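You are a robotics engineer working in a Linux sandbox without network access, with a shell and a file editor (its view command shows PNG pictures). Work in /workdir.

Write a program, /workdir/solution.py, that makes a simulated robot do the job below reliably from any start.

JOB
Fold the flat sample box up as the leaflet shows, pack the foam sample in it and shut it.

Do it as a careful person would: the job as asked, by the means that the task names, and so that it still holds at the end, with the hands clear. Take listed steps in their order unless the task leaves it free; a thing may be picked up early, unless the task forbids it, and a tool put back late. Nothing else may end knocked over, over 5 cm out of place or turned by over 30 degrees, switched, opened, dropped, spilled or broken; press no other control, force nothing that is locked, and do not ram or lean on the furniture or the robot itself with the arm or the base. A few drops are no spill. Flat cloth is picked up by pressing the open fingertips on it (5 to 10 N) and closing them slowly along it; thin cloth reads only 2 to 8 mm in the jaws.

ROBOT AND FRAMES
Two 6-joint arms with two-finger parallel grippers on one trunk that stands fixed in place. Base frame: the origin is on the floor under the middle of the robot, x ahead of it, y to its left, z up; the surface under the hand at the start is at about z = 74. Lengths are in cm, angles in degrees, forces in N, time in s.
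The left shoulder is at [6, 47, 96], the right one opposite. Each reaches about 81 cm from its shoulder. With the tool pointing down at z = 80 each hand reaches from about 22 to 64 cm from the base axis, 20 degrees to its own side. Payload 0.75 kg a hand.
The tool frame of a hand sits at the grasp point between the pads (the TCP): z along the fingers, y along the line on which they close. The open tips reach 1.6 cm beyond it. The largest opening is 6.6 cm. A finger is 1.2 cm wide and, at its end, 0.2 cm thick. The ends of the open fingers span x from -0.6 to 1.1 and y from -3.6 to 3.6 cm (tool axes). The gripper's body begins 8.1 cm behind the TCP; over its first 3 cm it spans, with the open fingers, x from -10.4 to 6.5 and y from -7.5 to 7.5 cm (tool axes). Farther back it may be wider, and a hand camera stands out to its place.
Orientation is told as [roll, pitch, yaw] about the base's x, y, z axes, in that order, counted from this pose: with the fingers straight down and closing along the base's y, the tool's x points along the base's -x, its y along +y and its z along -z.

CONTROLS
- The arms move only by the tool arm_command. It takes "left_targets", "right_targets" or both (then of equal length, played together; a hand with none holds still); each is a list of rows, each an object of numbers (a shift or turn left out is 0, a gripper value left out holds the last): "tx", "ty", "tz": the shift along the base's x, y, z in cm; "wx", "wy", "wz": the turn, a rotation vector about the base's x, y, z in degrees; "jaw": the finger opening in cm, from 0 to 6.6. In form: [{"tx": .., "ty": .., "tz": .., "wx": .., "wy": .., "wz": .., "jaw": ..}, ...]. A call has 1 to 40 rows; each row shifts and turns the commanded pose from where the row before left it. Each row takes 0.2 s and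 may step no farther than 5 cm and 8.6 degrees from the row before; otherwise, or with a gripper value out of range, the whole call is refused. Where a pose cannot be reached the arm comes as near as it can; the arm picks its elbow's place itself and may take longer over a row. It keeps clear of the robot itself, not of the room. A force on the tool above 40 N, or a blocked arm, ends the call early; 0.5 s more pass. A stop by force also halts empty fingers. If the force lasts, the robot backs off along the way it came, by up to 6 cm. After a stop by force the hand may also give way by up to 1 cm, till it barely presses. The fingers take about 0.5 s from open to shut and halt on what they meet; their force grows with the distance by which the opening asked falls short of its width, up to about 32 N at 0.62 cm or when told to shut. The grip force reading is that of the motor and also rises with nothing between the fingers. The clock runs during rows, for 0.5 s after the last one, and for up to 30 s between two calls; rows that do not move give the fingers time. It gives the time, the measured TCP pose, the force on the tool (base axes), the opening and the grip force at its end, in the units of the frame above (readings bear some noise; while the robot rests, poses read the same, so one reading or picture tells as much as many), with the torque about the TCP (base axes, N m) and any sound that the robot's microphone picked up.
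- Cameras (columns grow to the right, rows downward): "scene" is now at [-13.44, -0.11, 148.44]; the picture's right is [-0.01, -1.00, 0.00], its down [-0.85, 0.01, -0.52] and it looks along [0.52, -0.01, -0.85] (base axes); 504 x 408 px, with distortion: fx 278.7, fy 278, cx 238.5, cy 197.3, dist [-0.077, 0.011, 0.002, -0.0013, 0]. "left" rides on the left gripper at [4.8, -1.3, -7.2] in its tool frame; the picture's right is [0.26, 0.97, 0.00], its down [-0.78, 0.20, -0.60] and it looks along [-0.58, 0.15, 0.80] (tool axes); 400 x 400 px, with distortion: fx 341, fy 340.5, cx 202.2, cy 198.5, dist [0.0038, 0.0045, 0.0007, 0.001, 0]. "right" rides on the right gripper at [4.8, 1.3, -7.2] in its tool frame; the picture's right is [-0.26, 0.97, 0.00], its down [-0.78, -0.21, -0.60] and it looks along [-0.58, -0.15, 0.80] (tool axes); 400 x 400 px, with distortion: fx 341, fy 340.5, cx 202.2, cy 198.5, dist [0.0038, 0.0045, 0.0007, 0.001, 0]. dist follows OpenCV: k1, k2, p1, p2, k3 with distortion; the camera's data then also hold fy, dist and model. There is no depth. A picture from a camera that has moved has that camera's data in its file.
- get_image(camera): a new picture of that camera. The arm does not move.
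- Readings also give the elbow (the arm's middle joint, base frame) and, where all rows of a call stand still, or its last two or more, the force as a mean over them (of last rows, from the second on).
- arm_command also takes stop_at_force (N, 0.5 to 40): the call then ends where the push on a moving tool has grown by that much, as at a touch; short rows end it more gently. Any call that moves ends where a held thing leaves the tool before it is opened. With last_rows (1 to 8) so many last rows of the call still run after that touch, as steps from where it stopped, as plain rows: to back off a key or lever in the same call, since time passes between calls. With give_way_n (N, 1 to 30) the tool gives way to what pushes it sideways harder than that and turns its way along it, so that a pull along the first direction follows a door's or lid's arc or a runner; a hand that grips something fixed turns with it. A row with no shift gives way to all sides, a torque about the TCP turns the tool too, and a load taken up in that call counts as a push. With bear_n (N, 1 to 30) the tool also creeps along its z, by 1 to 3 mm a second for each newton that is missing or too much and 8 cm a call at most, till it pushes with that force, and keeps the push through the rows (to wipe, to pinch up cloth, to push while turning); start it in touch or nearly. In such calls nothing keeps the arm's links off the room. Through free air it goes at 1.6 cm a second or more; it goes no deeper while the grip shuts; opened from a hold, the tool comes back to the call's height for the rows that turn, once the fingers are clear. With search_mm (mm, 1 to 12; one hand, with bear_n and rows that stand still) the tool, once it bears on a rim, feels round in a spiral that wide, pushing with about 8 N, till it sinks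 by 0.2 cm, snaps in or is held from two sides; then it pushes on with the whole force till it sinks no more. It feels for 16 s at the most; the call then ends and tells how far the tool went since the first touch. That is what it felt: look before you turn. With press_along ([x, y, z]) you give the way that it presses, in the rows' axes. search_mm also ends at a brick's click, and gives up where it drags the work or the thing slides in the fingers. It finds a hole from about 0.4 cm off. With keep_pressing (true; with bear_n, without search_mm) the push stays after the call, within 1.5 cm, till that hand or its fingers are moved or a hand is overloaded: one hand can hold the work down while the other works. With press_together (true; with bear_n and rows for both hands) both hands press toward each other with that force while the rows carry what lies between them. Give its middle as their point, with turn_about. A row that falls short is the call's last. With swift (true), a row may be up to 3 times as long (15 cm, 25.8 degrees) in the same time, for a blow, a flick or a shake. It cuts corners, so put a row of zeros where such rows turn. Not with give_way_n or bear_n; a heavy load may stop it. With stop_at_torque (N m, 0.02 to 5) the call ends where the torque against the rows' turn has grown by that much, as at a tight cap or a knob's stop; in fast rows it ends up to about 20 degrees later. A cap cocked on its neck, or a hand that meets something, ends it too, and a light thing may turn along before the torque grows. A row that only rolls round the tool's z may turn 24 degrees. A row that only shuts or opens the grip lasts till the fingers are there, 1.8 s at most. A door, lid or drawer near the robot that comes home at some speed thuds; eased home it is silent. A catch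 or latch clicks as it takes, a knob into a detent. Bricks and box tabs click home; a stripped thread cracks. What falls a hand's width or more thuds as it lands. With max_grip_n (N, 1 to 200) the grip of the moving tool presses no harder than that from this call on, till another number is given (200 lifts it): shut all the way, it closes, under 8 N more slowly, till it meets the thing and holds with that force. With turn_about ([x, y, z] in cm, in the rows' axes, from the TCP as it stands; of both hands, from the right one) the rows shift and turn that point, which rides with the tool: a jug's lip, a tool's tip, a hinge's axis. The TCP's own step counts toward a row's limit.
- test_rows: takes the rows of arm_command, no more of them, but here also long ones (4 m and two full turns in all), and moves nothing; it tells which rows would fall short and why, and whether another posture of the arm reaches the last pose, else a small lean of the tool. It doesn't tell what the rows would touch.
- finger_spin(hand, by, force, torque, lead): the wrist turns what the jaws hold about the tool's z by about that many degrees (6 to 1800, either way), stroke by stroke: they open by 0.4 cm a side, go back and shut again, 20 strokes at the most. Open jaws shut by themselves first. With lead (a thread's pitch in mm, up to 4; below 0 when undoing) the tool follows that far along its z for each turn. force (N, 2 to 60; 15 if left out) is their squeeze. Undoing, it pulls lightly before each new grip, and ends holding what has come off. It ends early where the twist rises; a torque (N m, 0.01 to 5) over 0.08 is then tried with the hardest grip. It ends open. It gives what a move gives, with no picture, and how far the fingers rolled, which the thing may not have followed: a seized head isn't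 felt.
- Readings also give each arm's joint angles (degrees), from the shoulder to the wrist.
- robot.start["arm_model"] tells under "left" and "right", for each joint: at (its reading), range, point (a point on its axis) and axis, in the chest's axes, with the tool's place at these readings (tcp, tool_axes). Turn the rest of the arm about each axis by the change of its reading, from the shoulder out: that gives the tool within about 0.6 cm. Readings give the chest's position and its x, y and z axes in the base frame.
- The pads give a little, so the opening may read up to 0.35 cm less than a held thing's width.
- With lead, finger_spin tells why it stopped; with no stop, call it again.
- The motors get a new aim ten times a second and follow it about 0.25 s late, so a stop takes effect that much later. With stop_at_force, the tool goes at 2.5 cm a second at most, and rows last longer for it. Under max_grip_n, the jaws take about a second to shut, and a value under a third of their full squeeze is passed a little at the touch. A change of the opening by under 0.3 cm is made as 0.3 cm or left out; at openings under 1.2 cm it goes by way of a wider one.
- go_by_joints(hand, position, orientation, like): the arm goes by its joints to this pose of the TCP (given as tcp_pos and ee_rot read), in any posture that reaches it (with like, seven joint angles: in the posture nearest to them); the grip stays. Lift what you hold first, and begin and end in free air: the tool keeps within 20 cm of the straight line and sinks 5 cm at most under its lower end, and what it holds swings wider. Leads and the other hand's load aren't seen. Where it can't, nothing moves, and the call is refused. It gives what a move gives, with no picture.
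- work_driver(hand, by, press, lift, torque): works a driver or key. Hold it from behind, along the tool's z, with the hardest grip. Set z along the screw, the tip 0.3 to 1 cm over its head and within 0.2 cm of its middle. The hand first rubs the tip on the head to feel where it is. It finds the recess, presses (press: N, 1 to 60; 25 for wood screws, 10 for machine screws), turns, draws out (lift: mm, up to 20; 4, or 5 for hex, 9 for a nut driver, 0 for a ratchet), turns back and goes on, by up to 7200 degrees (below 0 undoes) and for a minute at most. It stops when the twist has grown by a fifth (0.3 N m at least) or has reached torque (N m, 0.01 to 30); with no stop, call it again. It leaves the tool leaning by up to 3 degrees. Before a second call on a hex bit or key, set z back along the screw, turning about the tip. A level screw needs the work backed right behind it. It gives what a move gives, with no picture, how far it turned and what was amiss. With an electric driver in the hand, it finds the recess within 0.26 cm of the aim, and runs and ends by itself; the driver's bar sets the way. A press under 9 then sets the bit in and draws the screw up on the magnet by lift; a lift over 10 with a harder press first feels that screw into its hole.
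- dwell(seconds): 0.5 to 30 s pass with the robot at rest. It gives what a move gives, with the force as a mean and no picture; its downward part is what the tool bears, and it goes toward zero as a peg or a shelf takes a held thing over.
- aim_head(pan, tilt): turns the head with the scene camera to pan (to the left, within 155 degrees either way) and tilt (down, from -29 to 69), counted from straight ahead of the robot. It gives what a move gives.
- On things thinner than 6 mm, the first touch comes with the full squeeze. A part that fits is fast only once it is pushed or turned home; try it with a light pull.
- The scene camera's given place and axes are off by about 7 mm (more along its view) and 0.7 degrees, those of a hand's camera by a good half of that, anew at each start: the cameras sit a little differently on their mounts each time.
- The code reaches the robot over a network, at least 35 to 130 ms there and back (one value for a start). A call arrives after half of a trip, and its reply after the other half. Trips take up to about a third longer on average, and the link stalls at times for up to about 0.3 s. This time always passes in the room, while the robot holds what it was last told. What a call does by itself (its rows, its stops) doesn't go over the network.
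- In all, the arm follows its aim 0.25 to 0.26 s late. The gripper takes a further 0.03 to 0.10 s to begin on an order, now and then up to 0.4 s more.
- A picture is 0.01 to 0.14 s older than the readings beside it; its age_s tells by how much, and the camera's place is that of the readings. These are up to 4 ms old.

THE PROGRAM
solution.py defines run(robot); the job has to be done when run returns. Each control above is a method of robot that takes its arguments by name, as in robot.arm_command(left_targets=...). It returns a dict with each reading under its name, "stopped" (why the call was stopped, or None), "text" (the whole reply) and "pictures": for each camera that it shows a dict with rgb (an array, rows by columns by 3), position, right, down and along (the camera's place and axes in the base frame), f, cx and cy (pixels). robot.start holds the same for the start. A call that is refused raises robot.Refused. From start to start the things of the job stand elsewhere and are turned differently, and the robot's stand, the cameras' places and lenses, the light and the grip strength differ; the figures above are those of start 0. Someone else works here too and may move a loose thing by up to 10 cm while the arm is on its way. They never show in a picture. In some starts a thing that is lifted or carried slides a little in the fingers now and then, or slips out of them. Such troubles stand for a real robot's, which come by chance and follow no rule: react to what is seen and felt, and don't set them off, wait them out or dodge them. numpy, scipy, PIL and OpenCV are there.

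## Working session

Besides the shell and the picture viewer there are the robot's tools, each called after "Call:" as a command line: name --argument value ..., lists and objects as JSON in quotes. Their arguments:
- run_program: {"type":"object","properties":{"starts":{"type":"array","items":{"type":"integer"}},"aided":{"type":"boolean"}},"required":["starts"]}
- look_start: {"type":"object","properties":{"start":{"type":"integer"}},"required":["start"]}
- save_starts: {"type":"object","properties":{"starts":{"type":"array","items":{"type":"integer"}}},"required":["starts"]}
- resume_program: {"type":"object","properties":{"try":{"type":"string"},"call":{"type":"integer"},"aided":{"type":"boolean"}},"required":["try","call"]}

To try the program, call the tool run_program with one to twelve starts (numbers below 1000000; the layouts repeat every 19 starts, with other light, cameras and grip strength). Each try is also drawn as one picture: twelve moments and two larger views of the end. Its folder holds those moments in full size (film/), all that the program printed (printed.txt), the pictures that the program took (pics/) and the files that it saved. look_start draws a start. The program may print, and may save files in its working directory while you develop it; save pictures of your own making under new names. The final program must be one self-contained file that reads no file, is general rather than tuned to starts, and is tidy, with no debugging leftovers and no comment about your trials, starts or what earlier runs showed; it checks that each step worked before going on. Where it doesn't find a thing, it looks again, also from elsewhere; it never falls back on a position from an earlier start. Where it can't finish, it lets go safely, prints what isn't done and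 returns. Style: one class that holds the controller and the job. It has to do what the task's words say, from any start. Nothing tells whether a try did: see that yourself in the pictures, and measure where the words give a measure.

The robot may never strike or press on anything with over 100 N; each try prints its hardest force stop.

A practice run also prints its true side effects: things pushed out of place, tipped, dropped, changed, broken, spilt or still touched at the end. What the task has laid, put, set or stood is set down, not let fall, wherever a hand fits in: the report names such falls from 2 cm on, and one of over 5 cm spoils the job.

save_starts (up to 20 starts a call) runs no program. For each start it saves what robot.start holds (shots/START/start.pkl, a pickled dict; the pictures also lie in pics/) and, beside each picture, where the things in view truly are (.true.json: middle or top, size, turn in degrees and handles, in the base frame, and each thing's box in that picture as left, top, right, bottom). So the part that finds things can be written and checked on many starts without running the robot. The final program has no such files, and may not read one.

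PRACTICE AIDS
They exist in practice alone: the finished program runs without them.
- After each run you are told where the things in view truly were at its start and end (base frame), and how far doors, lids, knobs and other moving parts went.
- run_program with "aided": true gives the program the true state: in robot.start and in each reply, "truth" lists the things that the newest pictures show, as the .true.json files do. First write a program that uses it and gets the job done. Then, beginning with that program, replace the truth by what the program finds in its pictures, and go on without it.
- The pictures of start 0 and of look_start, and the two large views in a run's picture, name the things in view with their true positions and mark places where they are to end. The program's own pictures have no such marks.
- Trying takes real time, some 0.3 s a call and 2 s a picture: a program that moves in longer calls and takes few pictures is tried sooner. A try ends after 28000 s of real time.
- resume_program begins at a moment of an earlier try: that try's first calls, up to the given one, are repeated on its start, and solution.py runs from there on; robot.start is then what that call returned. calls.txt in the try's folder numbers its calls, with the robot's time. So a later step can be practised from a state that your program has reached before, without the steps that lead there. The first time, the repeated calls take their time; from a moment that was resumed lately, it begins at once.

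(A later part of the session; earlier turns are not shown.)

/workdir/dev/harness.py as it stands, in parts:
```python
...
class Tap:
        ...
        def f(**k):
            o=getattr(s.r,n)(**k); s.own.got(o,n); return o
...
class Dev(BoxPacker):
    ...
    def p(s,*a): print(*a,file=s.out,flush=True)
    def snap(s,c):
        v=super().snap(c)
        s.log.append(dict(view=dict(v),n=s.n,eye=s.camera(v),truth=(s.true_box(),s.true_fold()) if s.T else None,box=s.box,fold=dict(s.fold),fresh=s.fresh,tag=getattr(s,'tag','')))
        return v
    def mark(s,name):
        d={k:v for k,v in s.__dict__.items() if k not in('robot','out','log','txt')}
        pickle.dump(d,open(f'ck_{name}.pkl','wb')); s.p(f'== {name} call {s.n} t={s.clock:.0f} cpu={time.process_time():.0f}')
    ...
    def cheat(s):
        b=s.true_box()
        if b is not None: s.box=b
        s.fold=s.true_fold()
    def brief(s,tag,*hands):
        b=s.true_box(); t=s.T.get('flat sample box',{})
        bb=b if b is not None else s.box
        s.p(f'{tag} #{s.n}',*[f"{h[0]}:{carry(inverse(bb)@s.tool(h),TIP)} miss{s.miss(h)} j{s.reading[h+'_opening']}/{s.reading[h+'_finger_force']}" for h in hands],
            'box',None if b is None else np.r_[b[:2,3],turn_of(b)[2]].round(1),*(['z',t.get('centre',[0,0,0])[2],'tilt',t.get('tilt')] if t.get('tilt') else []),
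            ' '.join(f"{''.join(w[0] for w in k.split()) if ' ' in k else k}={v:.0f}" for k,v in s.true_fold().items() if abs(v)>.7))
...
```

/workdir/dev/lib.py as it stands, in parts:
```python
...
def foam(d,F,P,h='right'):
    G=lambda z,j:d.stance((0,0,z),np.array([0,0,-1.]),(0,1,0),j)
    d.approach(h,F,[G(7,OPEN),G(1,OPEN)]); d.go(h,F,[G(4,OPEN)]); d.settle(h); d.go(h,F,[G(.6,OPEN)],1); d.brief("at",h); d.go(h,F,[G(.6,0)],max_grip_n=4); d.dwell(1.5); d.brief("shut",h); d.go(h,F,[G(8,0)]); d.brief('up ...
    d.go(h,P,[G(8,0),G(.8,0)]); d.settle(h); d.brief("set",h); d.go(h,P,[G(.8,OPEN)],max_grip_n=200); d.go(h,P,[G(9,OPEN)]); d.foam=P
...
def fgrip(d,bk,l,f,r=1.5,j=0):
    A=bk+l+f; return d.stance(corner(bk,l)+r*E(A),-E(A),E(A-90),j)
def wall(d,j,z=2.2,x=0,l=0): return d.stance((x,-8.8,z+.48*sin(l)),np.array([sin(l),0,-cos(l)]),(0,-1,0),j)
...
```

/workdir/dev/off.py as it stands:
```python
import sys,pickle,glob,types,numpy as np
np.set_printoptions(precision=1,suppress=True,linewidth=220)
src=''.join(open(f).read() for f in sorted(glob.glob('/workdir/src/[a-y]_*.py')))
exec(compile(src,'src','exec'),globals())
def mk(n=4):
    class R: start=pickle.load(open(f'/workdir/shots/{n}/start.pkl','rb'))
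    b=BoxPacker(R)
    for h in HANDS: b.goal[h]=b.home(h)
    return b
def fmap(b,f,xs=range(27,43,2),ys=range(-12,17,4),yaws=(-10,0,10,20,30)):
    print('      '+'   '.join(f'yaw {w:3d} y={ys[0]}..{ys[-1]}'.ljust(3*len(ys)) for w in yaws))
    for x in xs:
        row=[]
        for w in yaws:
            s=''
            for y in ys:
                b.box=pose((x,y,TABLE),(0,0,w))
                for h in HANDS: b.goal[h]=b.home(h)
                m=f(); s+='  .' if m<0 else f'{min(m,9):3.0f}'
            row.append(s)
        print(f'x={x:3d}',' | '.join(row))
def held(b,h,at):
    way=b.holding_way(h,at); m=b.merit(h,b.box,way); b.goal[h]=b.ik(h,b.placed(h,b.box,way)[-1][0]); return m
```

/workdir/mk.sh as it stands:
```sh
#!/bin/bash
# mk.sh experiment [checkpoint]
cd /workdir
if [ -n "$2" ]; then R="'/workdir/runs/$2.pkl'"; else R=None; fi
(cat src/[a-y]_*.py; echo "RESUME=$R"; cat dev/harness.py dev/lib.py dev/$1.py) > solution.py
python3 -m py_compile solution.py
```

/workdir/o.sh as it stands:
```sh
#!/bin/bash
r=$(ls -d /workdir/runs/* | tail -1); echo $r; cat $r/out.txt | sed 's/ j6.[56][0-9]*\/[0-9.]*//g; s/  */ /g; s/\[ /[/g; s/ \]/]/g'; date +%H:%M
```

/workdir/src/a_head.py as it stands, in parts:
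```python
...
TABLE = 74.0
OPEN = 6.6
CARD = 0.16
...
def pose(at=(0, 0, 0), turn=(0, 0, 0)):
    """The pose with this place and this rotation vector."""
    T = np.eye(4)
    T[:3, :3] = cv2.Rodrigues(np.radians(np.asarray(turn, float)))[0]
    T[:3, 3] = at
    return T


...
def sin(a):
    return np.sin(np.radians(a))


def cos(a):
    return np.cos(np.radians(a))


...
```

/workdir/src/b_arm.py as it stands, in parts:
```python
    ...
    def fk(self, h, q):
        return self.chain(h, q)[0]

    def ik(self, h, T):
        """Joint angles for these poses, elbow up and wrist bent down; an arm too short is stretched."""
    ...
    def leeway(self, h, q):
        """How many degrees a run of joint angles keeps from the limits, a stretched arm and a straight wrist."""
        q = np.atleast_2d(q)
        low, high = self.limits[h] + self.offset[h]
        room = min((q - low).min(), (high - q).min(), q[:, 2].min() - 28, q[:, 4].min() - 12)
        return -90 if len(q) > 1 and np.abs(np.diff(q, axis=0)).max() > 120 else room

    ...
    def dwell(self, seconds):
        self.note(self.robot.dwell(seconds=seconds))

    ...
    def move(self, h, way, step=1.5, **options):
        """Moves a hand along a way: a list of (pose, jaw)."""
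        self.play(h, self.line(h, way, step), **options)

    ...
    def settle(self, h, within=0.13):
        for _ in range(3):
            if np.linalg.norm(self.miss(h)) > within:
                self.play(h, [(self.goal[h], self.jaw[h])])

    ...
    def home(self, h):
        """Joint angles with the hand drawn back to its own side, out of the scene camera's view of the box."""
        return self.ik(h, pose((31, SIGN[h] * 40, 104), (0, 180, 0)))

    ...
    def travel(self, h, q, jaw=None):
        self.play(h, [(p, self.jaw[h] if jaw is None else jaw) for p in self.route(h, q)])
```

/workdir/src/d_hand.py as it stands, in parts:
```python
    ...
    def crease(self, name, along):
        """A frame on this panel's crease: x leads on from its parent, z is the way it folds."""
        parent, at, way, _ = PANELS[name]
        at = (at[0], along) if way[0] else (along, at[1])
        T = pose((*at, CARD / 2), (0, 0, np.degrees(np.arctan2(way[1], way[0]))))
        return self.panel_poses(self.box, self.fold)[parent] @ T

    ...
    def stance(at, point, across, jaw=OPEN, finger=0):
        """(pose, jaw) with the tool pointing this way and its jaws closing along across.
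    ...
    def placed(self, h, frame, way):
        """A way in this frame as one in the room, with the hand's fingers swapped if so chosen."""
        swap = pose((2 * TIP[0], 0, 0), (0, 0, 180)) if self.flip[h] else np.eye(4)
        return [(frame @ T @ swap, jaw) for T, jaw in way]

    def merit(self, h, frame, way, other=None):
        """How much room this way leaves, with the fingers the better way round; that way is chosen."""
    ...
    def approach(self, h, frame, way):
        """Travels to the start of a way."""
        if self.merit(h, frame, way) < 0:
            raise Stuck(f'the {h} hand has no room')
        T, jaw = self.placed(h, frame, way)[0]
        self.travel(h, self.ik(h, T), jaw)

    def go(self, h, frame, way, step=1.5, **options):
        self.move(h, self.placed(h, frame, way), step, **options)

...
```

```bash
cd /workdir; ./o.sh
```

```text
/workdir/runs/051_start4
pinch #311 r:[-0.04 -8.9 2.35] miss[0.02 -0.05 -0.15] j0.53/33.0 box [35.2 5.2 -0.2] front=90 top=93 inner=88 fs=90 ffe=90 fbe=85 fw=1 ns=90 nfe=90 nbe=93
wait #316 l:[-0.7 34.41 3.76] miss[0.73 0.39 -0.5] box [35.2 5.2 -0.2] front=90 top=93 inner=88 fs=90 ffe=90 fbe=85 fw=1 ns=90 nfe=90 nbe=93
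tip 8 #318 r:[-0.05 -9.14 2.35] miss[-0.05 -0.15 -0.13] j0.53/32.9 box [35.2 5.3 -0.] z 75.3 tilt 8 front=90 top=92 inner=88 back=-4 lid=-2 fs=90 ffe=90 fbe=85 fw=1 ns=90 nfe=90 nbe=93
[35.8, 5.3, 75.3] [35.3, 38.8, 77.6]
tip 16 #320 r:[-0.05 -9.22 2.26] miss[0.03 0.05 -0.06] j0.53/33.2 box [35.2 4.8 -0.5] z 76.6 tilt 16 front=90 top=92 inner=88 back=-9 lid=-6 fs=90 ffe=90 fbe=85 fw=1 ns=90 nfe=90 nbe=93
[35.8, 4.9, 76.6] [35.6, 38.1, 80.1]
tip 24 #322 r:[-0.03 -9.08 2.24] miss[0. -0.07 -0.11] j0.53/33.4 box [35.1 4.5 0.2] z 77.6 tilt 23 front=90 top=92 inner=89 back=-16 lid=-12 fs=90 ffe=90 fbe=85 fw=1 ns=90 nfe=90 nbe=93
[35.7, 4.5, 77.6] [35.1, 37.3, 80.2]
down #326 l:[-0.89 29.99 4.05] miss[0.57 0.26 -0.8] r:[0.01 -8.9 2.33] miss[-0.04 -0.02 -0.13] j0.53/32.9 box [35.3 5.2 -0.6] z 74.2 tilt 1 front=90 top=92 inner=89 back=3 lid=5 fs=90 ffe=90 fbe=85 fw=1 ns=90 nfe=90 nbe=93
in #328 l:[-0.52 31.82 4.67] miss[0.19 0.32 -0.79] j2.96/0.4 box [35.3 5.2 -0.6] z 74.2 tilt 1 front=90 top=92 inner=89 back=5 lid=6 flap=2 fs=90 ffe=90 fbe=85 fw=1 ns=90 nfe=90 nbe=93
grip #329 l:[-0.48 31.74 4.55] miss[0.39 0.32 -0.67] j0.08/32.8 box [35.2 5.3 -0.3] front=90 top=92 inner=89 back=4 lid=7 flap=27 fs=90 ffe=90 fbe=85 fw=1 ns=90 nfe=90 nbe=93
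(30, 10, 10) #330 l:[-0.49 27.06 15.53] miss[0.17 0.3 -0.71] j0.08/33.0 r:[0.01 -8.98 2.32] miss[-0.06 -0.01 -0.12] j0.53/32.3 box [35.3 5.3 -0.7] z 74.5 tilt 3 front=90 top=92 inner=88 back=21 lid=18 flap=7 fs=90 ffe=90 fbe=85 fw=1 ns=90 nfe=90 nbe=93
(60, 10, 5) #331 l:[-0.56 17.41 22.2] miss[0.19 0.24 -0.1] j0.08/32.9 r:[-0.03 -8.92 2.33] miss[-0.07 -0.05 -0.13] j0.53/32.5 box [35.4 5.3 -0.8] z 74.3 tilt 1 front=90 top=90 inner=90 back=51 lid=20 flap=2 fs=90 ffe=90 fbe=88 fw=1 ns=90 nfe=90 nbe=93
(80, 8, 2) #332 l:[-0.46 10.12 24.27] miss[0.2 0.14 -0.48] j0.08/33.0 r:[-0.01 -8.96 2.35] miss[-0.12 -0.06 -0.15] j0.53/33.1 box [35.4 5.3 -0.6] z 74.4 tilt 2 front=90 top=91 inner=90 back=72 lid=16 fs=90 ffe=90 fbe=89 fw=1 ns=90 nfe=90 nbe=93
(92, 3, 0) #333 l:[-0.46 6.86 24.43] miss[0.21 0.08 -0.62] j0.08/33.1 r:[0.02 -8.98 2.34] miss[-0.13 -0.06 -0.14] j0.53/33.0 box [35.4 5.3 -0.8] z 74.5 tilt 3 front=90 top=91 inner=89 back=80 lid=15 flap=-2 fs=90 ffe=90 fbe=89 fw=1 ns=90 nfe=90 nbe=93
back #336 l:[-0.61 21.33 20.86] miss[0.34 0.07 -0.68] j0.08/33.5 box [35.3 5.4 -0.5] z 74.5 tilt 3 front=90 top=91 inner=90 back=49 lid=8 flap=4 fs=90 ffe=90 fbe=87 fw=1 ns=90 nfe=90 nbe=93
== raised call 336 t=633 cpu=1
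free #338 l:[-0.29 24.3 26.84] miss[0.07 0.1 -0.87] j3.99/0.0 box [35.3 5.4 -0.3] front=90 top=89 inner=91 back=22 lid=5 flap=5 fs=90 ffe=90 fbe=85 fw=1 ns=90 nfe=90 nbe=93
far wing 5.7557104271021755
start #344 l:[12.96 25.88 9.2] miss[-0.28 -0.11 -1.11] j0.08/33.2 box [35.3 5.4 -0.5] front=90 top=89 inner=91 back=25 lid=2 flap=5 fs=90 ffe=90 fbe=85 ns=90 nfe=90 nbe=93
 #345 l:[9.36 24.31 12.49] miss[-0.44 -0.01 -1.27] j0.08/33.3 box [35.5 5.4 -0.8] z 74.2 tilt 1 front=90 top=89 inner=91 back=29 lid=-4 flap=5 fs=90 ffe=90 fbe=85 fw=89 ns=90 nfe=90 nbe=93
 #346 l:[6.2 25.35 10.28] miss[-0.31 -0.29 -0.62] j0.15/33.5 box [35.5 5.4 -0.8] front=90 top=89 inner=91 back=27 lid=-3 flap=-28 fs=90 ffe=90 fbe=85 fw=144 ns=90 nfe=90 nbe=93
free #350 l:[9.45 31.52 15.71] miss[-0.03 0.57 -0.61] j3.0/0.0 box [35.4 5.3 -0.5] front=90 top=89 inner=92 back=25 flap=-12 fs=90 ffe=90 fbe=85 fw=82 ns=90 nfe=90 nbe=93
near wing 0.46418400877859156
start #356 l:[-13.02 25.83 8.67] miss[0.27 0.01 -0.67] j0.08/32.8 box [35.4 5.3 -0.5] front=90 top=89 inner=92 back=29 lid=-4 flap=-12 fs=90 ffe=90 fbe=85 fw=82 ns=90 nfe=90 nbe=93 nw=2
 #357 l:[-9.25 24.23 12.06] miss[0.16 0.12 -0.89] j0.08/32.6 box [35.4 5.4 -0.2] front=90 top=89 inner=91 back=26 flap=-12 fs=90 ffe=90 fbe=85 fw=82 ns=89 nfe=90 nbe=93 nw=90
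 #358 l:[-6.11 25.03 10.4] miss[-0.32 -0.03 -0.81] j0.11/32.8 box [35.5 5.4 -0.8] front=90 top=89 inner=92 back=27 lid=-3 flap=-29 fs=90 ffe=90 fbe=85 fw=82 ns=89 nfe=90 nbe=93 nw=144
free #362 l:[-9.57 32.24 16.32] miss[-0.84 -0.19 -1.5] j3.0/0.1 box [35.6 5.4 -1.6] front=90 top=89 inner=92 back=25 lid=-5 flap=-13 fs=90 ffe=90 fbe=85 fw=82 ns=89 nfe=90 nbe=93 nw=82
== wings call 362 t=686 cpu=2
end 362 686.1
21:23
```

```bash
cd /workdir; cat > dev/x13.py <<'E'
def main(d):
    h='right'; g='left'; d.snap('scene'); d.cheat(); B=d.box; F=d.crease('back',0); f=d.fold
    a0=(f['back'],f['lid'],f['flap']+10)
    path=[(20,0,40),(15,0,70),(10,0,100),(8,0,125),(6,0,144)]
    w=[fgrip(d,*a0,8,4),fgrip(d,*a0,2.2,4)]+[fgrip(d,*a,2.2) for a in path]
    d.p(d.merit(g,F,w)); d.approach(g,F,w[:5]); d.merit(g,F,w); d.go(g,F,w[1:2]); d.settle(g); d.go(g,F,[fgrip(d,*a0,2.2)]); d.brief('grip',g)
    for a in path:
        d.go(g,F,[fgrip(d,*a,2.2)]); d.brief(f'{a}',g)
    d.snap('scene'); d.dwell(2); d.go(g,F,[fgrip(d,*a,2.2) for a in ((8,0,125),(15,0,100),(22,0,85))]); d.brief('back',g)
    d.go(g,F,[fgrip(d,22,0,85,2.2,3),fgrip(d,22,0,85,8,3)]); d.snap('scene'); d.brief('free',g); d.cheat()
    d.travel(g,d.home(g),OPEN)
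    d.go(h,B,[wall(d,4),wall(d,4,9)]); d.snap('scene'); d.cheat(); d.brief('off')
    foam(d,d.G@pose((47,-30.9,TABLE)),d.box@pose((0,0,CARD)))
    d.travel(h,d.home(h),OPEN); d.snap('scene'); d.brief('foam'); d.p(d.T['foam sample']); d.cheat(); d.mark('packed')
E
./mk.sh x13 051_start4/ck_wings
```

```text
(no output)
```

Call:
resume_program --try "051_start4" --call 362 --aided true

```text
start 4: the program ran to its end; ended at 737 s after 30 calls; force stops 0; side effects: sample corner is still touched; picture: runs/052_start4/film.png
truly, at the start (base frame, cm): flat sample box middle [36.2, 4.1, 74.1], turned 10.0 degrees; foam sample middle [36.8, -24.4, 75.7], turned 47.0 degrees; flat sample box inside top [36.2, 4.3, 74.2], turned 10.0 degrees; flat sample box inner wall middle [39.2, -12.8, 74.1], turned to -0.0 degrees (shut 90.0, open 0.0); flat sample box left front ear middle [26.2, -9.5, 74.1], turned to -0.0 degrees (shut 90.0, open 0.0); flat sample box wall top middle [38.7, -10.0, 74.1], turned to -0.0 degrees (shut 90.0, open 0.0); flat sample box front wall middle [38.2, -7.3, 74.1], turned to -0.0 degrees (shut 90.0, open 0.0); flat sample box back wall middle [34.1, 15.5, 74.1], turned to -0.0 degrees (shut 90.0, open 0.0); flat sample box left back ear middle [22.2, 13.3, 74.1], turned to 0.0 degrees (shut 90.0, open 0.0); flat sample box lid middle [32.1, 26.5, 74.1], turned to 0.0 degrees (shut 90.0, open 0.0); flat sample box right back ear middle [46.1, 17.6, 74.1], turned to 0.0 degrees (shut 90.0, open 0.0); flat sample box left side middle [24.2, 2.0, 74.1], turned to 0.0 degrees (shut 90.0, open 0.0); flat sample box left lid wing middle [20.9, 24.9, 74.1], turned to 0.0 degrees (shut 90.0, open 0.0); flat sample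 box right side middle [48.2, 6.3, 74.1], turned to 0.0 degrees (shut 90.0, open 0.0); flat sample box right front ear middle [50.2, -5.2, 74.1], turned to -0.0 degrees (shut 90.0, open 0.0); flat sample box right lid wing middle [43.2, 28.9, 74.1], turned to 0.0 degrees (shut 90.0, open 0.0)
truly, at the end (base frame, cm): flat sample box middle [36.3, 5.4, 74.1], turned -2.0 degrees; foam sample middle [36.3, 5.5, 78.7], turned -2.0 degrees; flat sample box wall top middle [36.1, -3.4, 79.3], turned to 87.5 degrees (shut 90.0, open 0.0); flat sample box inner wall middle [36.1, -3.1, 76.8], turned to 91.7 degrees (shut 90.0, open 0.0); flat sample box right side middle [45.9, 5.1, 76.7], turned to 89.5 degrees (shut 90.0, open 0.0); flat sample box left side middle [26.7, 5.7, 76.7], turned to 89.4 degrees (shut 90.0, open 0.0); flat sample box right back ear middle [43.4, 14.1, 76.7], turned to 85.4 degrees (shut 90.0, open 0.0); flat sample box left back ear middle [29.7, 14.1, 76.7], turned to 92.9 degrees (shut 90.0, open 0.0); flat sample box back wall middle [36.7, 16.9, 74.6], turned to 10.4 degrees (shut 90.0, open 0.0); flat sample box lid middle [37.0, 28.0, 76.3], turned to -2.1 degrees (shut 90.0, open 0.0); flat sample box right lid wing middle [46.5, 27.8, 78.4], turned to 81.5 degrees (shut 90.0, open 0.0); flat sample box left lid wing middle [27.4, 28.3, 78.4], turned to 81.7 degrees (shut 90.0, open 0.0); flat sample box lid flap middle [37.2, 36.6, 79.7], turned to 79.0 degrees (shut 90.0, open 0.0); leaflet for the sample box middle [70.5, 5.5, 87.3], turned -93.0 degrees
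truly, parts that move: flat sample box inner wall turns from 90 (shut) to 0 (open) degrees: -0 at the start, -0 to 91.7 on the way, 91.7 at the end; flat sample box left front ear turns from 90 (shut) to 0 (open) degrees: -0 at the start, -0 to -0 on the way, -0 at the end; flat sample box wall top turns from 90 (shut) to 0 (open) degrees: -0 at the start, -0 to 87.5 on the way, 87.5 at the end; flat sample box front wall turns from 90 (shut) to 0 (open) degrees: -0 at the start, -0 to -0 on the way, -0 at the end; flat sample box back wall turns from 90 (shut) to 0 (open) degrees: -0 at the start, -17.1 to 80.7 on the way, 10.4 at the end; flat sample box left back ear turns from 90 (shut) to 0 (open) degrees: 0 at the start, 0 to 93 on the way, 92.9 at the end; flat sample box lid turns from 90 (shut) to 0 (open) degrees: 0 at the start, -11.7 to 20.1 on the way, -2.1 at the end; flat sample box right back ear turns from 90 (shut) to 0 (open) degrees: 0 at the start, 0 to 89.1 on the way, 85.4 at the end
EXC
```

```bash
cd /workdir; ./o.sh; ls runs/052*/pics
```

```text
/workdir/runs/052_start4
1.9076526311895803
grip #369 l:[-0.1 31.59 9.5] miss[0.1 0.08 -0.46] j0.08/32.7 box [35.6 5.3 -1.6] front=90 top=89 inner=92 back=25 lid=-3 flap=-6 fs=90 ffe=90 fbe=85 fw=82 ns=89 nfe=90 nbe=93 nw=82
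(20, 0, 40) #370 l:[-0.14 30.73 10.58] miss[0.03 0.14 -0.96] j0.08/32.8 box [35.7 5.4 -1.6] z 74.2 tilt 1 front=90 top=89 inner=91 back=22 lid=-1 flap=36 fs=90 ffe=90 fbe=85 fw=82 ns=89 nfe=90 nbe=93 nw=82
(15, 0, 70) #371 l:[-0.11 30.44 8.68] miss[0.42 0.1 -0.63] j0.08/33.7 box [35.5 5.4 -1.] front=90 top=89 inner=92 back=16 flap=67 fs=90 ffe=90 fbe=85 fw=82 ns=89 nfe=90 nbe=93 nw=82
(10, 0, 100) #372 l:[-0.17 29.96 6.53] miss[0.59 0.09 -0.51] j0.08/32.6 box [35.5 5.4 -0.9] front=90 top=89 inner=92 back=11 flap=98 fs=90 ffe=90 fbe=85 fw=82 ns=89 nfe=90 nbe=93 nw=82
(8, 0, 125) #373 l:[-0.13 29.27 5.35] miss[0.44 0.12 -0.56] j0.08/33.1 box [35.5 5.4 -1.] front=90 top=89 inner=92 back=9 flap=122 fs=90 ffe=90 fbe=85 fw=82 ns=89 nfe=90 nbe=93 nw=82
(6, 0, 144) #374 l:[-0.12 28.87 4.25] miss[-0.08 0.25 -0.74] j0.08/33.2 box [35.6 5.4 -1.9] front=90 top=89 inner=92 back=8 flap=141 fs=90 ffe=90 fbe=85 fw=82 ns=89 nfe=90 nbe=93 nw=82
back #377 l:[-0.16 28.45 11.67] miss[-0.54 0.48 -1.13] j0.08/32.5 box [35.8 5.3 -2.6] front=90 top=89 inner=92 back=24 flap=82 fs=90 ffe=90 fbe=85 fw=82 ns=89 nfe=90 nbe=93 nw=82
free #379 l:[-0.72 27.04 16.72] miss[0.04 0.17 -0.64] j2.96/0.1 box [35.8 5.3 -2.6] front=90 top=89 inner=92 back=10 lid=-2 flap=79 fs=90 ffe=90 fbe=85 fw=82 ns=89 nfe=90 nbe=93 nw=82
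off #382 box [35.8 5.3 -2.6] front=90 top=88 inner=92 back=10 lid=-2 flap=79 fs=90 ffe=90 fbe=85 fw=82 ns=89 nfe=90 nbe=93 nw=82
at #388 r:[11.57 -36.1 0.27] miss[0.28 0.05 0.33] box [35.8 5.3 -2.6] front=90 top=88 inner=92 back=10 lid=-2 flap=79 fs=90 ffe=90 fbe=85 fw=82 ns=89 nfe=90 nbe=93 nw=82
shut #390 r:[12.02 -36.11 1.02] miss[-0.17 0.08 -0.42] j4.29/2.4 box [35.8 5.3 -2.6] front=90 top=88 inner=92 back=10 lid=-2 flap=79 fs=90 ffe=90 fbe=85 fw=82 ns=89 nfe=90 nbe=93 nw=82
up #391 r:[11.73 -35.93 8.2] miss[0.11 -0.11 -0.2] j3.95/3.7 box [35.8 5.3 -2.6] front=90 top=88 inner=92 back=10 lid=-2 flap=79 fs=90 ffe=90 fbe=85 fw=82 ns=89 nfe=90 nbe=93 nw=82
Traceback (most recent call last):
 File "solution.py", line 804, in run
 try: main(d)
 ~~~~^^^
 File "solution.py", line 859, in main
 foam(d,d.G@pose((47,-30.9,TABLE)),d.box@pose((0,0,CARD)))
 ~~~~^^^^^^^^^^^^^^^^^^^^^^^^^^^^^^^^^^^^^^^^^^^^^^^^^^^^^
 File "solution.py", line 832, in foam
 d.go(h,P,[G(8,0),G(.8,0)]); d.settle(h); d.brief("set",h); d.go(h,P,[G(.8,OPEN)],max_grip_n=200); d.go(h,P,[G(9,OPEN)]); d.foam=P
 ~~~~^^^^^^^^^^^^^^^^^^^^^^
 File "solution.py", line 690, in go
 self.move(h, self.placed(h, frame, way), step, **options)
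 ~~~~~~~~~^^^^^^^^^^^^^^^^^^^^^^^^^^^^^^^^^^^^^^^^^^^^^^^^
 File "solution.py", line 284, in move
 self.play(h, self.line(h, way, step), **options)
 ~~~~~~~~~^^^^^^^^^^^^^^^^^^^^^^^^^^^^^^^^^^^^^^^
 File "solution.py", line 249, in play
 raise Stuck(f'a move ended early: {trouble}')
<run_path>.Stuck: a move ended early: out of reach

end 392 737.0
21:31
423_scene.json
423_scene.png
424_scene.json
424_scene.png
436_scene.json
436_scene.png
440_scene.json
440_scene.png
443_scene.json
443_scene.png
```

```bash
cd /workdir; python3 - <<'E'
s=open('dev/x13.py').read()
s=s.replace("((8,0,125),(15,0,100),(22,0,85))]); d.brief('back',g)","((8,0,125),(15,0,100),(22,0,85),(45,10,82),(62,12,80))]); d.brief('back',g); d.dwell(1); d.go(g,F,[fgrip(d,35,0,82,2.2)])")
s=s.replace("[fgrip(d,22,0,85,2.2,3),fgrip(d,22,0,85,8,3)]","[fgrip(d,30,0,82,2.2,3),fgrip(d,30,0,82,8,3)]")
s=s.replace("d.box@pose((0,0,CARD)))","d.box@pose((0,0,CARD),(0,0,0)))")
s=s.replace("    foam(d,","    d.mark('flap'); foam(d,")
open('dev/x13.py','w').write(s)
s=open('dev/lib.py').read()
s=s.replace("""    d.approach(h,F,[G(7,OPEN),G(1,OPEN)]); d.go(h,F,[G(4,OPEN)])""","""    d.approach(h,F,[G(7,OPEN),G(1,OPEN)]); d.go(h,F,[G(4,OPEN)])""")
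s=s.replace("""    d.go(h,P,[G(8,0),G(.8,0)]);""","""    P=max((P@pose(turn=(0,0,a)) for a in (0,90,180,270)),key=lambda P:d.leeway(h,d.ik(h,[T for T,_ in d.placed(h,P,[G(8,0),G(.8,0)])])))
    d.travel(h,d.ik(h,d.placed(h,P,[G(9,0)])[0][0]))
    d.go(h,P,[G(.8,0)]);""")
open('dev/lib.py','w').write(s)
E
./mk.sh x13 051_start4/ck_wings
cat > /tmp/s4.py <<'E'
exec(open('/workdir/dev/off.py').read())
b=mk()
def E(a): return np.array([cos(a),0,sin(a)])
def push(p,lean): return b.stance(p,-E(90-lean),(0,1,0))
def close():
    F=b.crease('back',0); H=np.array([0,0,5.15])
    return b.merit('left',F,[push(23*E(15),55),push(20*E(25),55),push(20*E(60),55),push(9.5*E(85),55),push(H+4.5*E(120),45),push(H+4.5*E(150),30),push(H+14*E(180),25)])
def side(s,lean):
    return b.merit('right',b.box,[b.stance((s*9.62,-6,3),np.array([0,sin(lean),-cos(lean)]),(1,0,0),j) for j in (0,)])
kw=dict(xs=range(30,43,3),ys=range(-8,13,4),yaws=(-20,-10,0,10))
fmap(b,close,**kw)
for s in (-1,1): fmap(b,lambda:side(s,52),**kw)
E
python3 /tmp/s4.py
```

```text
      yaw -20 y=-8..12     yaw -10 y=-8..12     yaw   0 y=-8..12     yaw  10 y=-8..12  
x= 30   4  5  5  5  5  5 |   5  5  5  5  5  5 |   4  4  4  4  4  4 |   0  0  0  0  0  0
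x= 33   3  5  5  5  5  5 |   4  5  5  5  5  5 |   4  5  5  5  5  5 |   2  2  2  2  2  2
x= 36   .  5  5  5  5  5 |   2  5  5  5  5  5 |   2  5  5  5  5  5 |   3  3  4  4  4  4
x= 39   .  3  5  5  5  5 |   .  4  5  5  5  5 |   .  4  5  5  5  5 |   .  4  5  5  5  5
x= 42   .  .  4  5  5  5 |   .  1  5  5  5  5 |   .  2  5  5  5  5 |   .  3  5  5  5  5
      yaw -20 y=-8..12     yaw -10 y=-8..12     yaw   0 y=-8..12     yaw  10 y=-8..12  
x= 30   .  .  .  .  .  . |   .  .  .  .  .  . |   .  .  .  .  .  . |   .  .  .  .  .  .
x= 33   .  .  .  .  .  . |   .  .  .  .  .  . |   .  .  .  .  .  . |   1  1  1  1  1  1
x= 36   .  .  .  .  .  . |   .  .  .  .  .  . |   2  2  2  2  2  2 |   3  3  3  3  3  3
x= 39   0  0  0  0  0  0 |   2  2  2  2  2  2 |   3  3  3  3  3  3 |   3  3  3  3  3  3
x= 42   2  2  3  3  2  0 |   3  3  3  3  3  2 |   3  3  3  3  3  3 |   3  3  3  3  3  3
      yaw -20 y=-8..12     yaw -10 y=-8..12     yaw   0 y=-8..12     yaw  10 y=-8..12  
x= 30   3  3  3  3  3  2 |   3  3  3  3  3  3 |   3  3  3  3  3  3 |   3  3  3  3  3  3
x= 33   3  3  3  3  3  2 |   3  3  3  3  3  3 |   3  3  3  3  3  3 |   3  3  3  3  3  3
x= 36   3  3  3  3  3  2 |   3  3  3  3  3  3 |   3  3  3  3  3  3 |   3  3  3  3  3  1
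x= 39   3  3  3  3  3  3 |   3  3  3  3  3  3 |   3  3  3  3  3  2 |   3  3  3  3  1  .
x= 42   3  3  3  3  3  3 |   3  3  3  3  3  3 |   3  3  3  3  3  0 |   3  3  2  1  .  .
```

Call:
resume_program --try "051_start4" --call 362 --aided true

```text
start 4: the program ran to its end; ended at 711 s after 15 calls; force stops 0; side effects: sample box front is still touched; sample box inner is still touched; sample box flap is still touched; picture: runs/053_start4/film.png
truly, at the start (base frame, cm): flat sample box middle [36.2, 4.1, 74.1], turned 10.0 degrees; foam sample middle [36.8, -24.4, 75.7], turned 47.0 degrees; flat sample box inside top [36.2, 4.3, 74.2], turned 10.0 degrees; flat sample box inner wall middle [39.2, -12.8, 74.1], turned to -0.0 degrees (shut 90.0, open 0.0); flat sample box left front ear middle [26.2, -9.5, 74.1], turned to -0.0 degrees (shut 90.0, open 0.0); flat sample box wall top middle [38.7, -10.0, 74.1], turned to -0.0 degrees (shut 90.0, open 0.0); flat sample box front wall middle [38.2, -7.3, 74.1], turned to -0.0 degrees (shut 90.0, open 0.0); flat sample box back wall middle [34.1, 15.5, 74.1], turned to -0.0 degrees (shut 90.0, open 0.0); flat sample box left back ear middle [22.2, 13.3, 74.1], turned to 0.0 degrees (shut 90.0, open 0.0); flat sample box lid middle [32.1, 26.5, 74.1], turned to 0.0 degrees (shut 90.0, open 0.0); flat sample box right back ear middle [46.1, 17.6, 74.1], turned to 0.0 degrees (shut 90.0, open 0.0); flat sample box left side middle [24.2, 2.0, 74.1], turned to 0.0 degrees (shut 90.0, open 0.0); flat sample box left lid wing middle [20.9, 24.9, 74.1], turned to 0.0 degrees (shut 90.0, open 0.0); flat sample box right side middle [48.2, 6.3, 74.1], turned to 0.0 degrees (shut 90.0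, open 0.0); flat sample box right front ear middle [50.2, -5.2, 74.1], turned to -0.0 degrees (shut 90.0, open 0.0); flat sample box right lid wing middle [43.2, 28.9, 74.1], turned to 0.0 degrees (shut 90.0, open 0.0)
truly, at the end (base frame, cm): flat sample box middle [36.4, 5.4, 74.2], turned -2.0 degrees; foam sample middle [47.0, -30.9, 75.7], turned 1.0 degrees; flat sample box inside top [36.4, 5.5, 74.3], turned -2.0 degrees; flat sample box inner wall middle [36.1, -3.2, 76.7], turned to 91.7 degrees (shut 90.0, open 0.0); flat sample box front wall middle [36.1, -3.6, 76.7], turned to 90.0 degrees (shut 90.0, open 0.0); flat sample box wall top middle [36.1, -3.4, 79.3], turned to 88.9 degrees (shut 90.0, open 0.0); flat sample box lid flap middle [36.8, 20.7, 96.1], turned to 80.0 degrees (shut 90.0, open 0.0); flat sample box lid middle [36.8, 19.7, 87.0], turned to 7.5 degrees (shut 90.0, open 0.0); flat sample box left side middle [26.7, 5.6, 76.8], turned to 89.4 degrees (shut 90.0, open 0.0); flat sample box right lid wing middle [46.3, 17.6, 88.0], turned to 81.5 degrees (shut 90.0, open 0.0); flat sample box left lid wing middle [27.2, 18.2, 88.0], turned to 81.7 degrees (shut 90.0, open 0.0); flat sample box right side middle [46.0, 5.0, 76.8], turned to 89.5 degrees (shut 90.0, open 0.0); flat sample box left back ear middle [29.8, 14.1, 76.9], turned to 92.9 degrees (shut 90.0, open 0.0); flat sample box back wall middle [36.7, 15.5, 76.6], turned to 61.7 degrees (shut 90.0, open 0.0); flat sample box right back ear middle [43.5, 13.9, 76.9], turned to 88.1 degrees (shut 90.0, open 0.0); leaflet for the sample box middle [70.5, 5.5, 87.3], turned -93.0 degrees
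truly, parts that move: flat sample box inner wall turns from 90 (shut) to 0 (open) degrees: -0 at the start, -0 to 91.7 on the way, 91.7 at the end; flat sample box left front ear turns from 90 (shut) to 0 (open) degrees: -0 at the start, -0 to -0 on the way, -0 at the end; flat sample box wall top turns from 90 (shut) to 0 (open) degrees: -0 at the start, -0 to 89.2 on the way, 88.9 at the end; flat sample box front wall turns from 90 (shut) to 0 (open) degrees: -0 at the start, -0 to 90 on the way, 90 at the end; flat sample box back wall turns from 90 (shut) to 0 (open) degrees: -0 at the start, -0 to 61.7 on the way, 61.7 at the end; flat sample box left back ear turns from 90 (shut) to 0 (open) degrees: 0 at the start, 0 to 92.9 on the way, 92.9 at the end; flat sample box lid turns from 90 (shut) to 0 (open) degrees: 0 at the start, -4.6 to 7.5 on the way, 7.5 at the end; flat sample box right back ear turns from 90 (shut) to 0 (open) degrees: 0 at the start, 0 to 88.1 on the way, 88.1 at the end
EXC
```

```bash
cd /workdir; ./o.sh | tail -12
```

```text
 File "solution.py", line 690, in go
 self.move(h, self.placed(h, frame, way), step, **options)
 ~~~~~~~~~^^^^^^^^^^^^^^^^^^^^^^^^^^^^^^^^^^^^^^^^^^^^^^^^
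 File "solution.py", line 284, in move
 self.play(h, self.line(h, way, step), **options)
 ~~~~~~~~~^^^^^^^^^^^^^^^^^^^^^^^^^^^^^^^^^^^^^^^
 File "solution.py", line 249, in play
 raise Stuck(f'a move ended early: {trouble}')
<run_path>.Stuck: a move ended early: out of reach

end 377 710.8
21:35
```

```bash
cd /workdir; sed -i 's/(45,10,82),(62,12,80)/(52,6,80)/' dev/x13.py; ./mk.sh x13 051_start4/ck_wings
cat > dev/x14.py <<'E'
def main(d):
    h='right'; g='left'; B=d.box; F=d.crease('back',0); H=np.array([0,0,5.15])
    S=lambda z,j,l=52:d.stance((9.62,-6,z),np.array([0,sin(l),-cos(l)]),(1,0,0),j)
    d.approach(h,B,[S(8,4),S(3,4)]); d.go(h,B,[S(3,4)]); d.settle(h); d.go(h,B,[S(3,0)]); d.brief('pinch',h)
    push=lambda p,lean:d.stance(p,-E(90-lean),(0,1,0),3)
    a=d.fold['back']+d.fold['lid']*.75
    w=[push(24*E(a-7),55),push(20*E(a-5),55),push(20*E(a+10),55),push(20*E(50),55),push(19*E(70),55),push(14*E(80),55),push(9.5*E(85),55),push(H+4.5*E(100),50),push(H+4.5*E(120),45),push(H+4.5*E(135),38),push(H+4.5*E(148),30)]
    d.approach(g,F,w)
    for k,s in enumerate(w[1:]):
        d.go(g,F,[s],1); d.brief(f'{k}',g)
    d.snap('scene'); d.go(h,B,[S(3,3)]); d.move(h,[(d.fk(h,d.goal[h])@pose((0,0,-7)),3)]); d.snap('scene'); d.brief('let go',g); d.snap(h); d.mark('ajar')
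    for a in (155,160,165):
        d.go(g,F,[push(H+4.5*E(a),30)],1); d.brief(f'{a}',g)
    d.snap('scene'); d.snap(h)
E
```

```text
(no output)
```

Call:
resume_program --try "051_start4" --call 362 --aided true

```text
start 4: the program ran to its end; ended at 759 s after 41 calls; force stops 0; side effects: none; picture: runs/054_start4/film.png
truly, at the start (base frame, cm): flat sample box middle [36.2, 4.1, 74.1], turned 10.0 degrees; foam sample middle [36.8, -24.4, 75.7], turned 47.0 degrees; flat sample box inside top [36.2, 4.3, 74.2], turned 10.0 degrees; flat sample box inner wall middle [39.2, -12.8, 74.1], turned to -0.0 degrees (shut 90.0, open 0.0); flat sample box left front ear middle [26.2, -9.5, 74.1], turned to -0.0 degrees (shut 90.0, open 0.0); flat sample box wall top middle [38.7, -10.0, 74.1], turned to -0.0 degrees (shut 90.0, open 0.0); flat sample box front wall middle [38.2, -7.3, 74.1], turned to -0.0 degrees (shut 90.0, open 0.0); flat sample box back wall middle [34.1, 15.5, 74.1], turned to -0.0 degrees (shut 90.0, open 0.0); flat sample box left back ear middle [22.2, 13.3, 74.1], turned to 0.0 degrees (shut 90.0, open 0.0); flat sample box lid middle [32.1, 26.5, 74.1], turned to 0.0 degrees (shut 90.0, open 0.0); flat sample box right back ear middle [46.1, 17.6, 74.1], turned to 0.0 degrees (shut 90.0, open 0.0); flat sample box left side middle [24.2, 2.0, 74.1], turned to 0.0 degrees (shut 90.0, open 0.0); flat sample box left lid wing middle [20.9, 24.9, 74.1], turned to 0.0 degrees (shut 90.0, open 0.0); flat sample box right side middle [48.2, 6.3, 74.1], turned to 0.0 degrees (shut 90.0, open 0.0); flat sample box right front ear middle [50.2, -5.2, 74.1], turned to -0.0 degrees (shut 90.0, open 0.0); flat sample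 box right lid wing middle [43.2, 28.9, 74.1], turned to 0.0 degrees (shut 90.0, open 0.0)
truly, at the end (base frame, cm): flat sample box middle [36.2, 5.3, 74.1], turned -1.0 degrees; foam sample middle [36.0, 5.2, 75.9], turned -91.0 degrees; flat sample box inside top [36.2, 5.5, 74.2], turned -1.0 degrees; flat sample box lid flap middle [36.6, 36.8, 78.3], turned to 79.0 degrees (shut 90.0, open 0.0); flat sample box left lid wing middle [26.9, 28.4, 77.5], turned to 81.7 degrees (shut 90.0, open 0.0); flat sample box lid middle [36.4, 28.0, 75.4], turned to -2.7 degrees (shut 90.0, open 0.0); flat sample box right lid wing middle [46.0, 28.1, 77.5], turned to 81.5 degrees (shut 90.0, open 0.0); flat sample box left back ear middle [29.4, 14.0, 76.7], turned to 92.9 degrees (shut 90.0, open 0.0); flat sample box back wall middle [36.3, 16.9, 74.4], turned to 7.2 degrees (shut 90.0, open 0.0); flat sample box right back ear middle [43.1, 14.2, 76.7], turned to 85.4 degrees (shut 90.0, open 0.0); flat sample box wall top middle [36.0, -3.4, 79.3], turned to 87.4 degrees (shut 90.0, open 0.0)
truly, parts that move: flat sample box inner wall turns from 90 (shut) to 0 (open) degrees: -0 at the start, -0 to 91.8 on the way, 91.8 at the end; flat sample box left front ear turns from 90 (shut) to 0 (open) degrees: -0 at the start, -0 to -0 on the way, -0 at the end; flat sample box wall top turns from 90 (shut) to 0 (open) degrees: -0 at the start, -0 to 89.1 on the way, 87.4 at the end; flat sample box front wall turns from 90 (shut) to 0 (open) degrees: -0 at the start, -0 to 90.3 on the way, 89.5 at the end; flat sample box back wall turns from 90 (shut) to 0 (open) degrees: -0 at the start, -0 to 50.6 on the way, 7.2 at the end; flat sample box left back ear turns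 from 90 (shut) to 0 (open) degrees: 0 at the start, 0 to 92.9 on the way, 92.9 at the end; flat sample box lid turns from 90 (shut) to 0 (open) degrees: 0 at the start, -4.6 to 7.8 on the way, -2.7 at the end; flat sample box right back ear turns from 90 (shut) to 0 (open) degrees: 0 at the start, 0 to 87.4 on the way, 85.4 at the end
```

```bash
cd /workdir; ./o.sh | tail -12
```

```text
free #381 l:[-0.03 25.23 19.23] miss[-0. -0.01 -0.59] j2.96/0.1 box [35.7 5.3 -1.6] front=90 top=89 inner=92 back=7 lid=-3 flap=79 fs=90 ffe=90 fbe=85 fw=82 ns=89 nfe=90 nbe=93 nw=82
off #384 box [35.7 5.3 -1.4] front=90 top=87 inner=92 back=7 lid=-3 flap=79 fs=90 ffe=90 fbe=85 fw=82 ns=89 nfe=90 nbe=93 nw=82
== flap call 384 t=720 cpu=1
at #390 r:[11.42 -36.35 0.74] miss[-0.23 0.09 -0.14] box [35.7 5.3 -1.4] front=90 top=87 inner=92 back=7 lid=-3 flap=79 fs=90 ffe=90 fbe=85 fw=82 ns=89 nfe=90 nbe=93 nw=82
shut #392 r:[10.87 -36.29 0.41] miss[0.32 0.02 0.19] j4.33/2.4 box [35.7 5.3 -1.4] front=90 top=87 inner=92 back=7 lid=-3 flap=79 fs=90 ffe=90 fbe=85 fw=82 ns=89 nfe=90 nbe=93 nw=82
up #393 r:[11.04 -36.32 8.09] miss[0.15 0.05 -0.09] j3.99/3.8 box [35.7 5.3 -1.4] front=90 top=87 inner=92 back=7 lid=-3 flap=79 fs=90 ffe=90 fbe=85 fw=82 ns=89 nfe=90 nbe=93 nw=82
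set #398 r:[-0.02 0.06 0.68] miss[0.02 -0.06 0.28] j3.99/3.8 box [35.7 5.3 -1.4] front=90 top=87 inner=92 back=7 lid=-3 flap=79 fs=90 ffe=90 fbe=85 fw=82 ns=89 nfe=90 nbe=93 nw=82
foam #403 box None front=90 top=87 inner=92 back=7 lid=-3 flap=79 fs=90 ffe=90 fbe=85 fw=82 ns=89 nfe=90 nbe=93 nw=82
{'name': 'foam sample', 'centre': [36.0, 5.2, 75.9], 'size': [11.0, 5.6, 3.4], 'yaw': -91.0, 'tilt': 0, 'foot_top_z': [74.2, 77.6]}
== packed call 403 t=759 cpu=1
end 403 759.4
21:38
```

```bash
cd /workdir; cat > dev/x14.py <<'E'
def main(d):
    h='right'; g='left'; d.snap('scene'); d.cheat(); B=d.box; F=d.crease('back',0); H=np.array([0,0,5.15])
    S=lambda z,j,l=50:d.stance((9.62,-6,z),np.array([0,sin(l),-cos(l)]),(1,0,0),j)
    d.approach(h,B,[S(8,4),S(3,4)]); d.go(h,B,[S(3,4)]); d.settle(h); d.go(h,B,[S(3,0)]); d.brief('pinch',h)
    push=lambda p,lean:d.stance(p,-E(90-lean),(0,1,0),3)
    w=[push((25,0,4),45),push((24,0,.7),45),push((21.3,0,.7),45),push(20.8*E(10),48),push(20.5*E(25),55),push(20*E(50),55),push(19*E(70),55),push(14*E(80),55),push(9.5*E(85),55),push(H+4.5*E(100),50),push(H+4.5*E(120),45),push(H+4.5*E(135),38),push(H+4.5*E(148),30)]
    d.p(d.merit(g,F,w)); d.approach(g,F,w)
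    for k,s in enumerate(w[1:]):
        d.go(g,F,[s],1); d.brief(f'{k}',g)
    d.snap('scene'); d.go(h,B,[S(3,3)]); d.move(h,[(d.fk(h,d.goal[h])@pose((0,0,-7)),3)]); d.snap('scene'); d.brief('let go',g); d.snap(h); d.mark('ajar')
    for a in (155,160,165):
        d.go(g,F,[push(H+4.5*E(a),30)],1); d.brief(f'{a}',g)
    d.snap('scene'); d.snap(h)
E
./mk.sh x14 054_start4/ck_packed
```

```text
(no output)
```

Call:
resume_program --try "054_start4" --call 403 --aided true

```text
start 4: the program ran to its end; ended at 801 s after 30 calls; force stops 0; side effects: sample box lid is still touched; sample box flap is still touched; picture: runs/055_start4/film.png
truly, at the start (base frame, cm): flat sample box middle [36.2, 4.1, 74.1], turned 10.0 degrees; foam sample middle [36.8, -24.4, 75.7], turned 47.0 degrees; flat sample box inside top [36.2, 4.3, 74.2], turned 10.0 degrees; flat sample box inner wall middle [39.2, -12.8, 74.1], turned to -0.0 degrees (shut 90.0, open 0.0); flat sample box left front ear middle [26.2, -9.5, 74.1], turned to -0.0 degrees (shut 90.0, open 0.0); flat sample box wall top middle [38.7, -10.0, 74.1], turned to -0.0 degrees (shut 90.0, open 0.0); flat sample box front wall middle [38.2, -7.3, 74.1], turned to -0.0 degrees (shut 90.0, open 0.0); flat sample box back wall middle [34.1, 15.5, 74.1], turned to -0.0 degrees (shut 90.0, open 0.0); flat sample box left back ear middle [22.2, 13.3, 74.1], turned to 0.0 degrees (shut 90.0, open 0.0); flat sample box lid middle [32.1, 26.5, 74.1], turned to 0.0 degrees (shut 90.0, open 0.0); flat sample box right back ear middle [46.1, 17.6, 74.1], turned to 0.0 degrees (shut 90.0, open 0.0); flat sample box left side middle [24.2, 2.0, 74.1], turned to 0.0 degrees (shut 90.0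, open 0.0); flat sample box left lid wing middle [20.9, 24.9, 74.1], turned to 0.0 degrees (shut 90.0, open 0.0); flat sample box right side middle [48.2, 6.3, 74.1], turned to 0.0 degrees (shut 90.0, open 0.0); flat sample box right front ear middle [50.2, -5.2, 74.1], turned to -0.0 degrees (shut 90.0, open 0.0); flat sample box right lid wing middle [43.2, 28.9, 74.1], turned to 0.0 degrees (shut 90.0, open 0.0)
truly, at the end (base frame, cm): flat sample box middle [34.2, -2.5, 74.1], turned -1.0 degrees; foam sample middle [34.3, -2.2, 75.9], turned -92.0 degrees; flat sample box inside top [34.2, -2.4, 74.2], turned -1.0 degrees; flat sample box lid middle [34.4, 9.9, 86.4], turned to 46.3 degrees (shut 90.0, open 0.0); flat sample box right side middle [43.8, -2.7, 76.7], turned to 91.3 degrees (shut 90.0, open 0.0); flat sample box back wall middle [34.4, 8.3, 75.9], turned to 44.9 degrees (shut 90.0, open 0.0); flat sample box right back ear middle [41.1, 6.2, 76.6], turned to 88.7 degrees (shut 90.0, open 0.0); flat sample box right lid wing middle [44.0, 7.8, 86.7], turned to 80.3 degrees (shut 90.0, open 0.0); flat sample box left back ear middle [27.5, 6.1, 76.7], turned to 92.7 degrees (shut 90.0, open 0.0); flat sample box wall top middle [34.1, -11.3, 79.3], turned to 96.8 degrees (shut 90.0, open 0.0); flat sample box inner wall middle [34.1, -11.0, 76.7], turned to 82.6 degrees (shut 90.0, open 0.0); flat sample box left lid wing middle [24.8, 8.0, 86.7], turned to 81.0 degrees (shut 90.0, open 0.0); flat sample box front wall middle [34.1, -11.5, 76.7], turned to 89.5 degrees (shut 90.0, open 0.0); flat sample box lid flap middle [34.4, 7.6, 95.1], turned to 84.8 degrees (shut 90.0, open 0.0); flat sample box left side middle [24.6, -2.4, 76.7], turned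 to 89.8 degrees (shut 90.0, open 0.0); leaflet for the sample box middle [70.5, 5.5, 87.3], turned -93.0 degrees
truly, parts that move: flat sample box inner wall turns from 90 (shut) to 0 (open) degrees: -0 at the start, -0 to 91.9 on the way, 82.6 at the end; flat sample box left front ear turns from 90 (shut) to 0 (open) degrees: -0 at the start, -0 to -0 on the way, -0 at the end; flat sample box wall top turns from 90 (shut) to 0 (open) degrees: -0 at the start, -0 to 97 on the way, 96.8 at the end; flat sample box front wall turns from 90 (shut) to 0 (open) degrees: -0 at the start, -0 to 90.5 on the way, 89.5 at the end; flat sample box back wall turns from 90 (shut) to 0 (open) degrees: -0 at the start, -0 to 87.9 on the way, 44.9 at the end; flat sample box left back ear turns from 90 (shut) to 0 (open) degrees: 0 at the start, 0 to 92.9 on the way, 92.7 at the end; flat sample box lid turns from 90 (shut) to 0 (open) degrees: 0 at the start, -4.6 to 46.3 on the way, 46.3 at the end; flat sample box right back ear turns from 90 (shut) to 0 (open) degrees: 0 at the start, 0 to 89.6 on the way, 88.7 at the end
```

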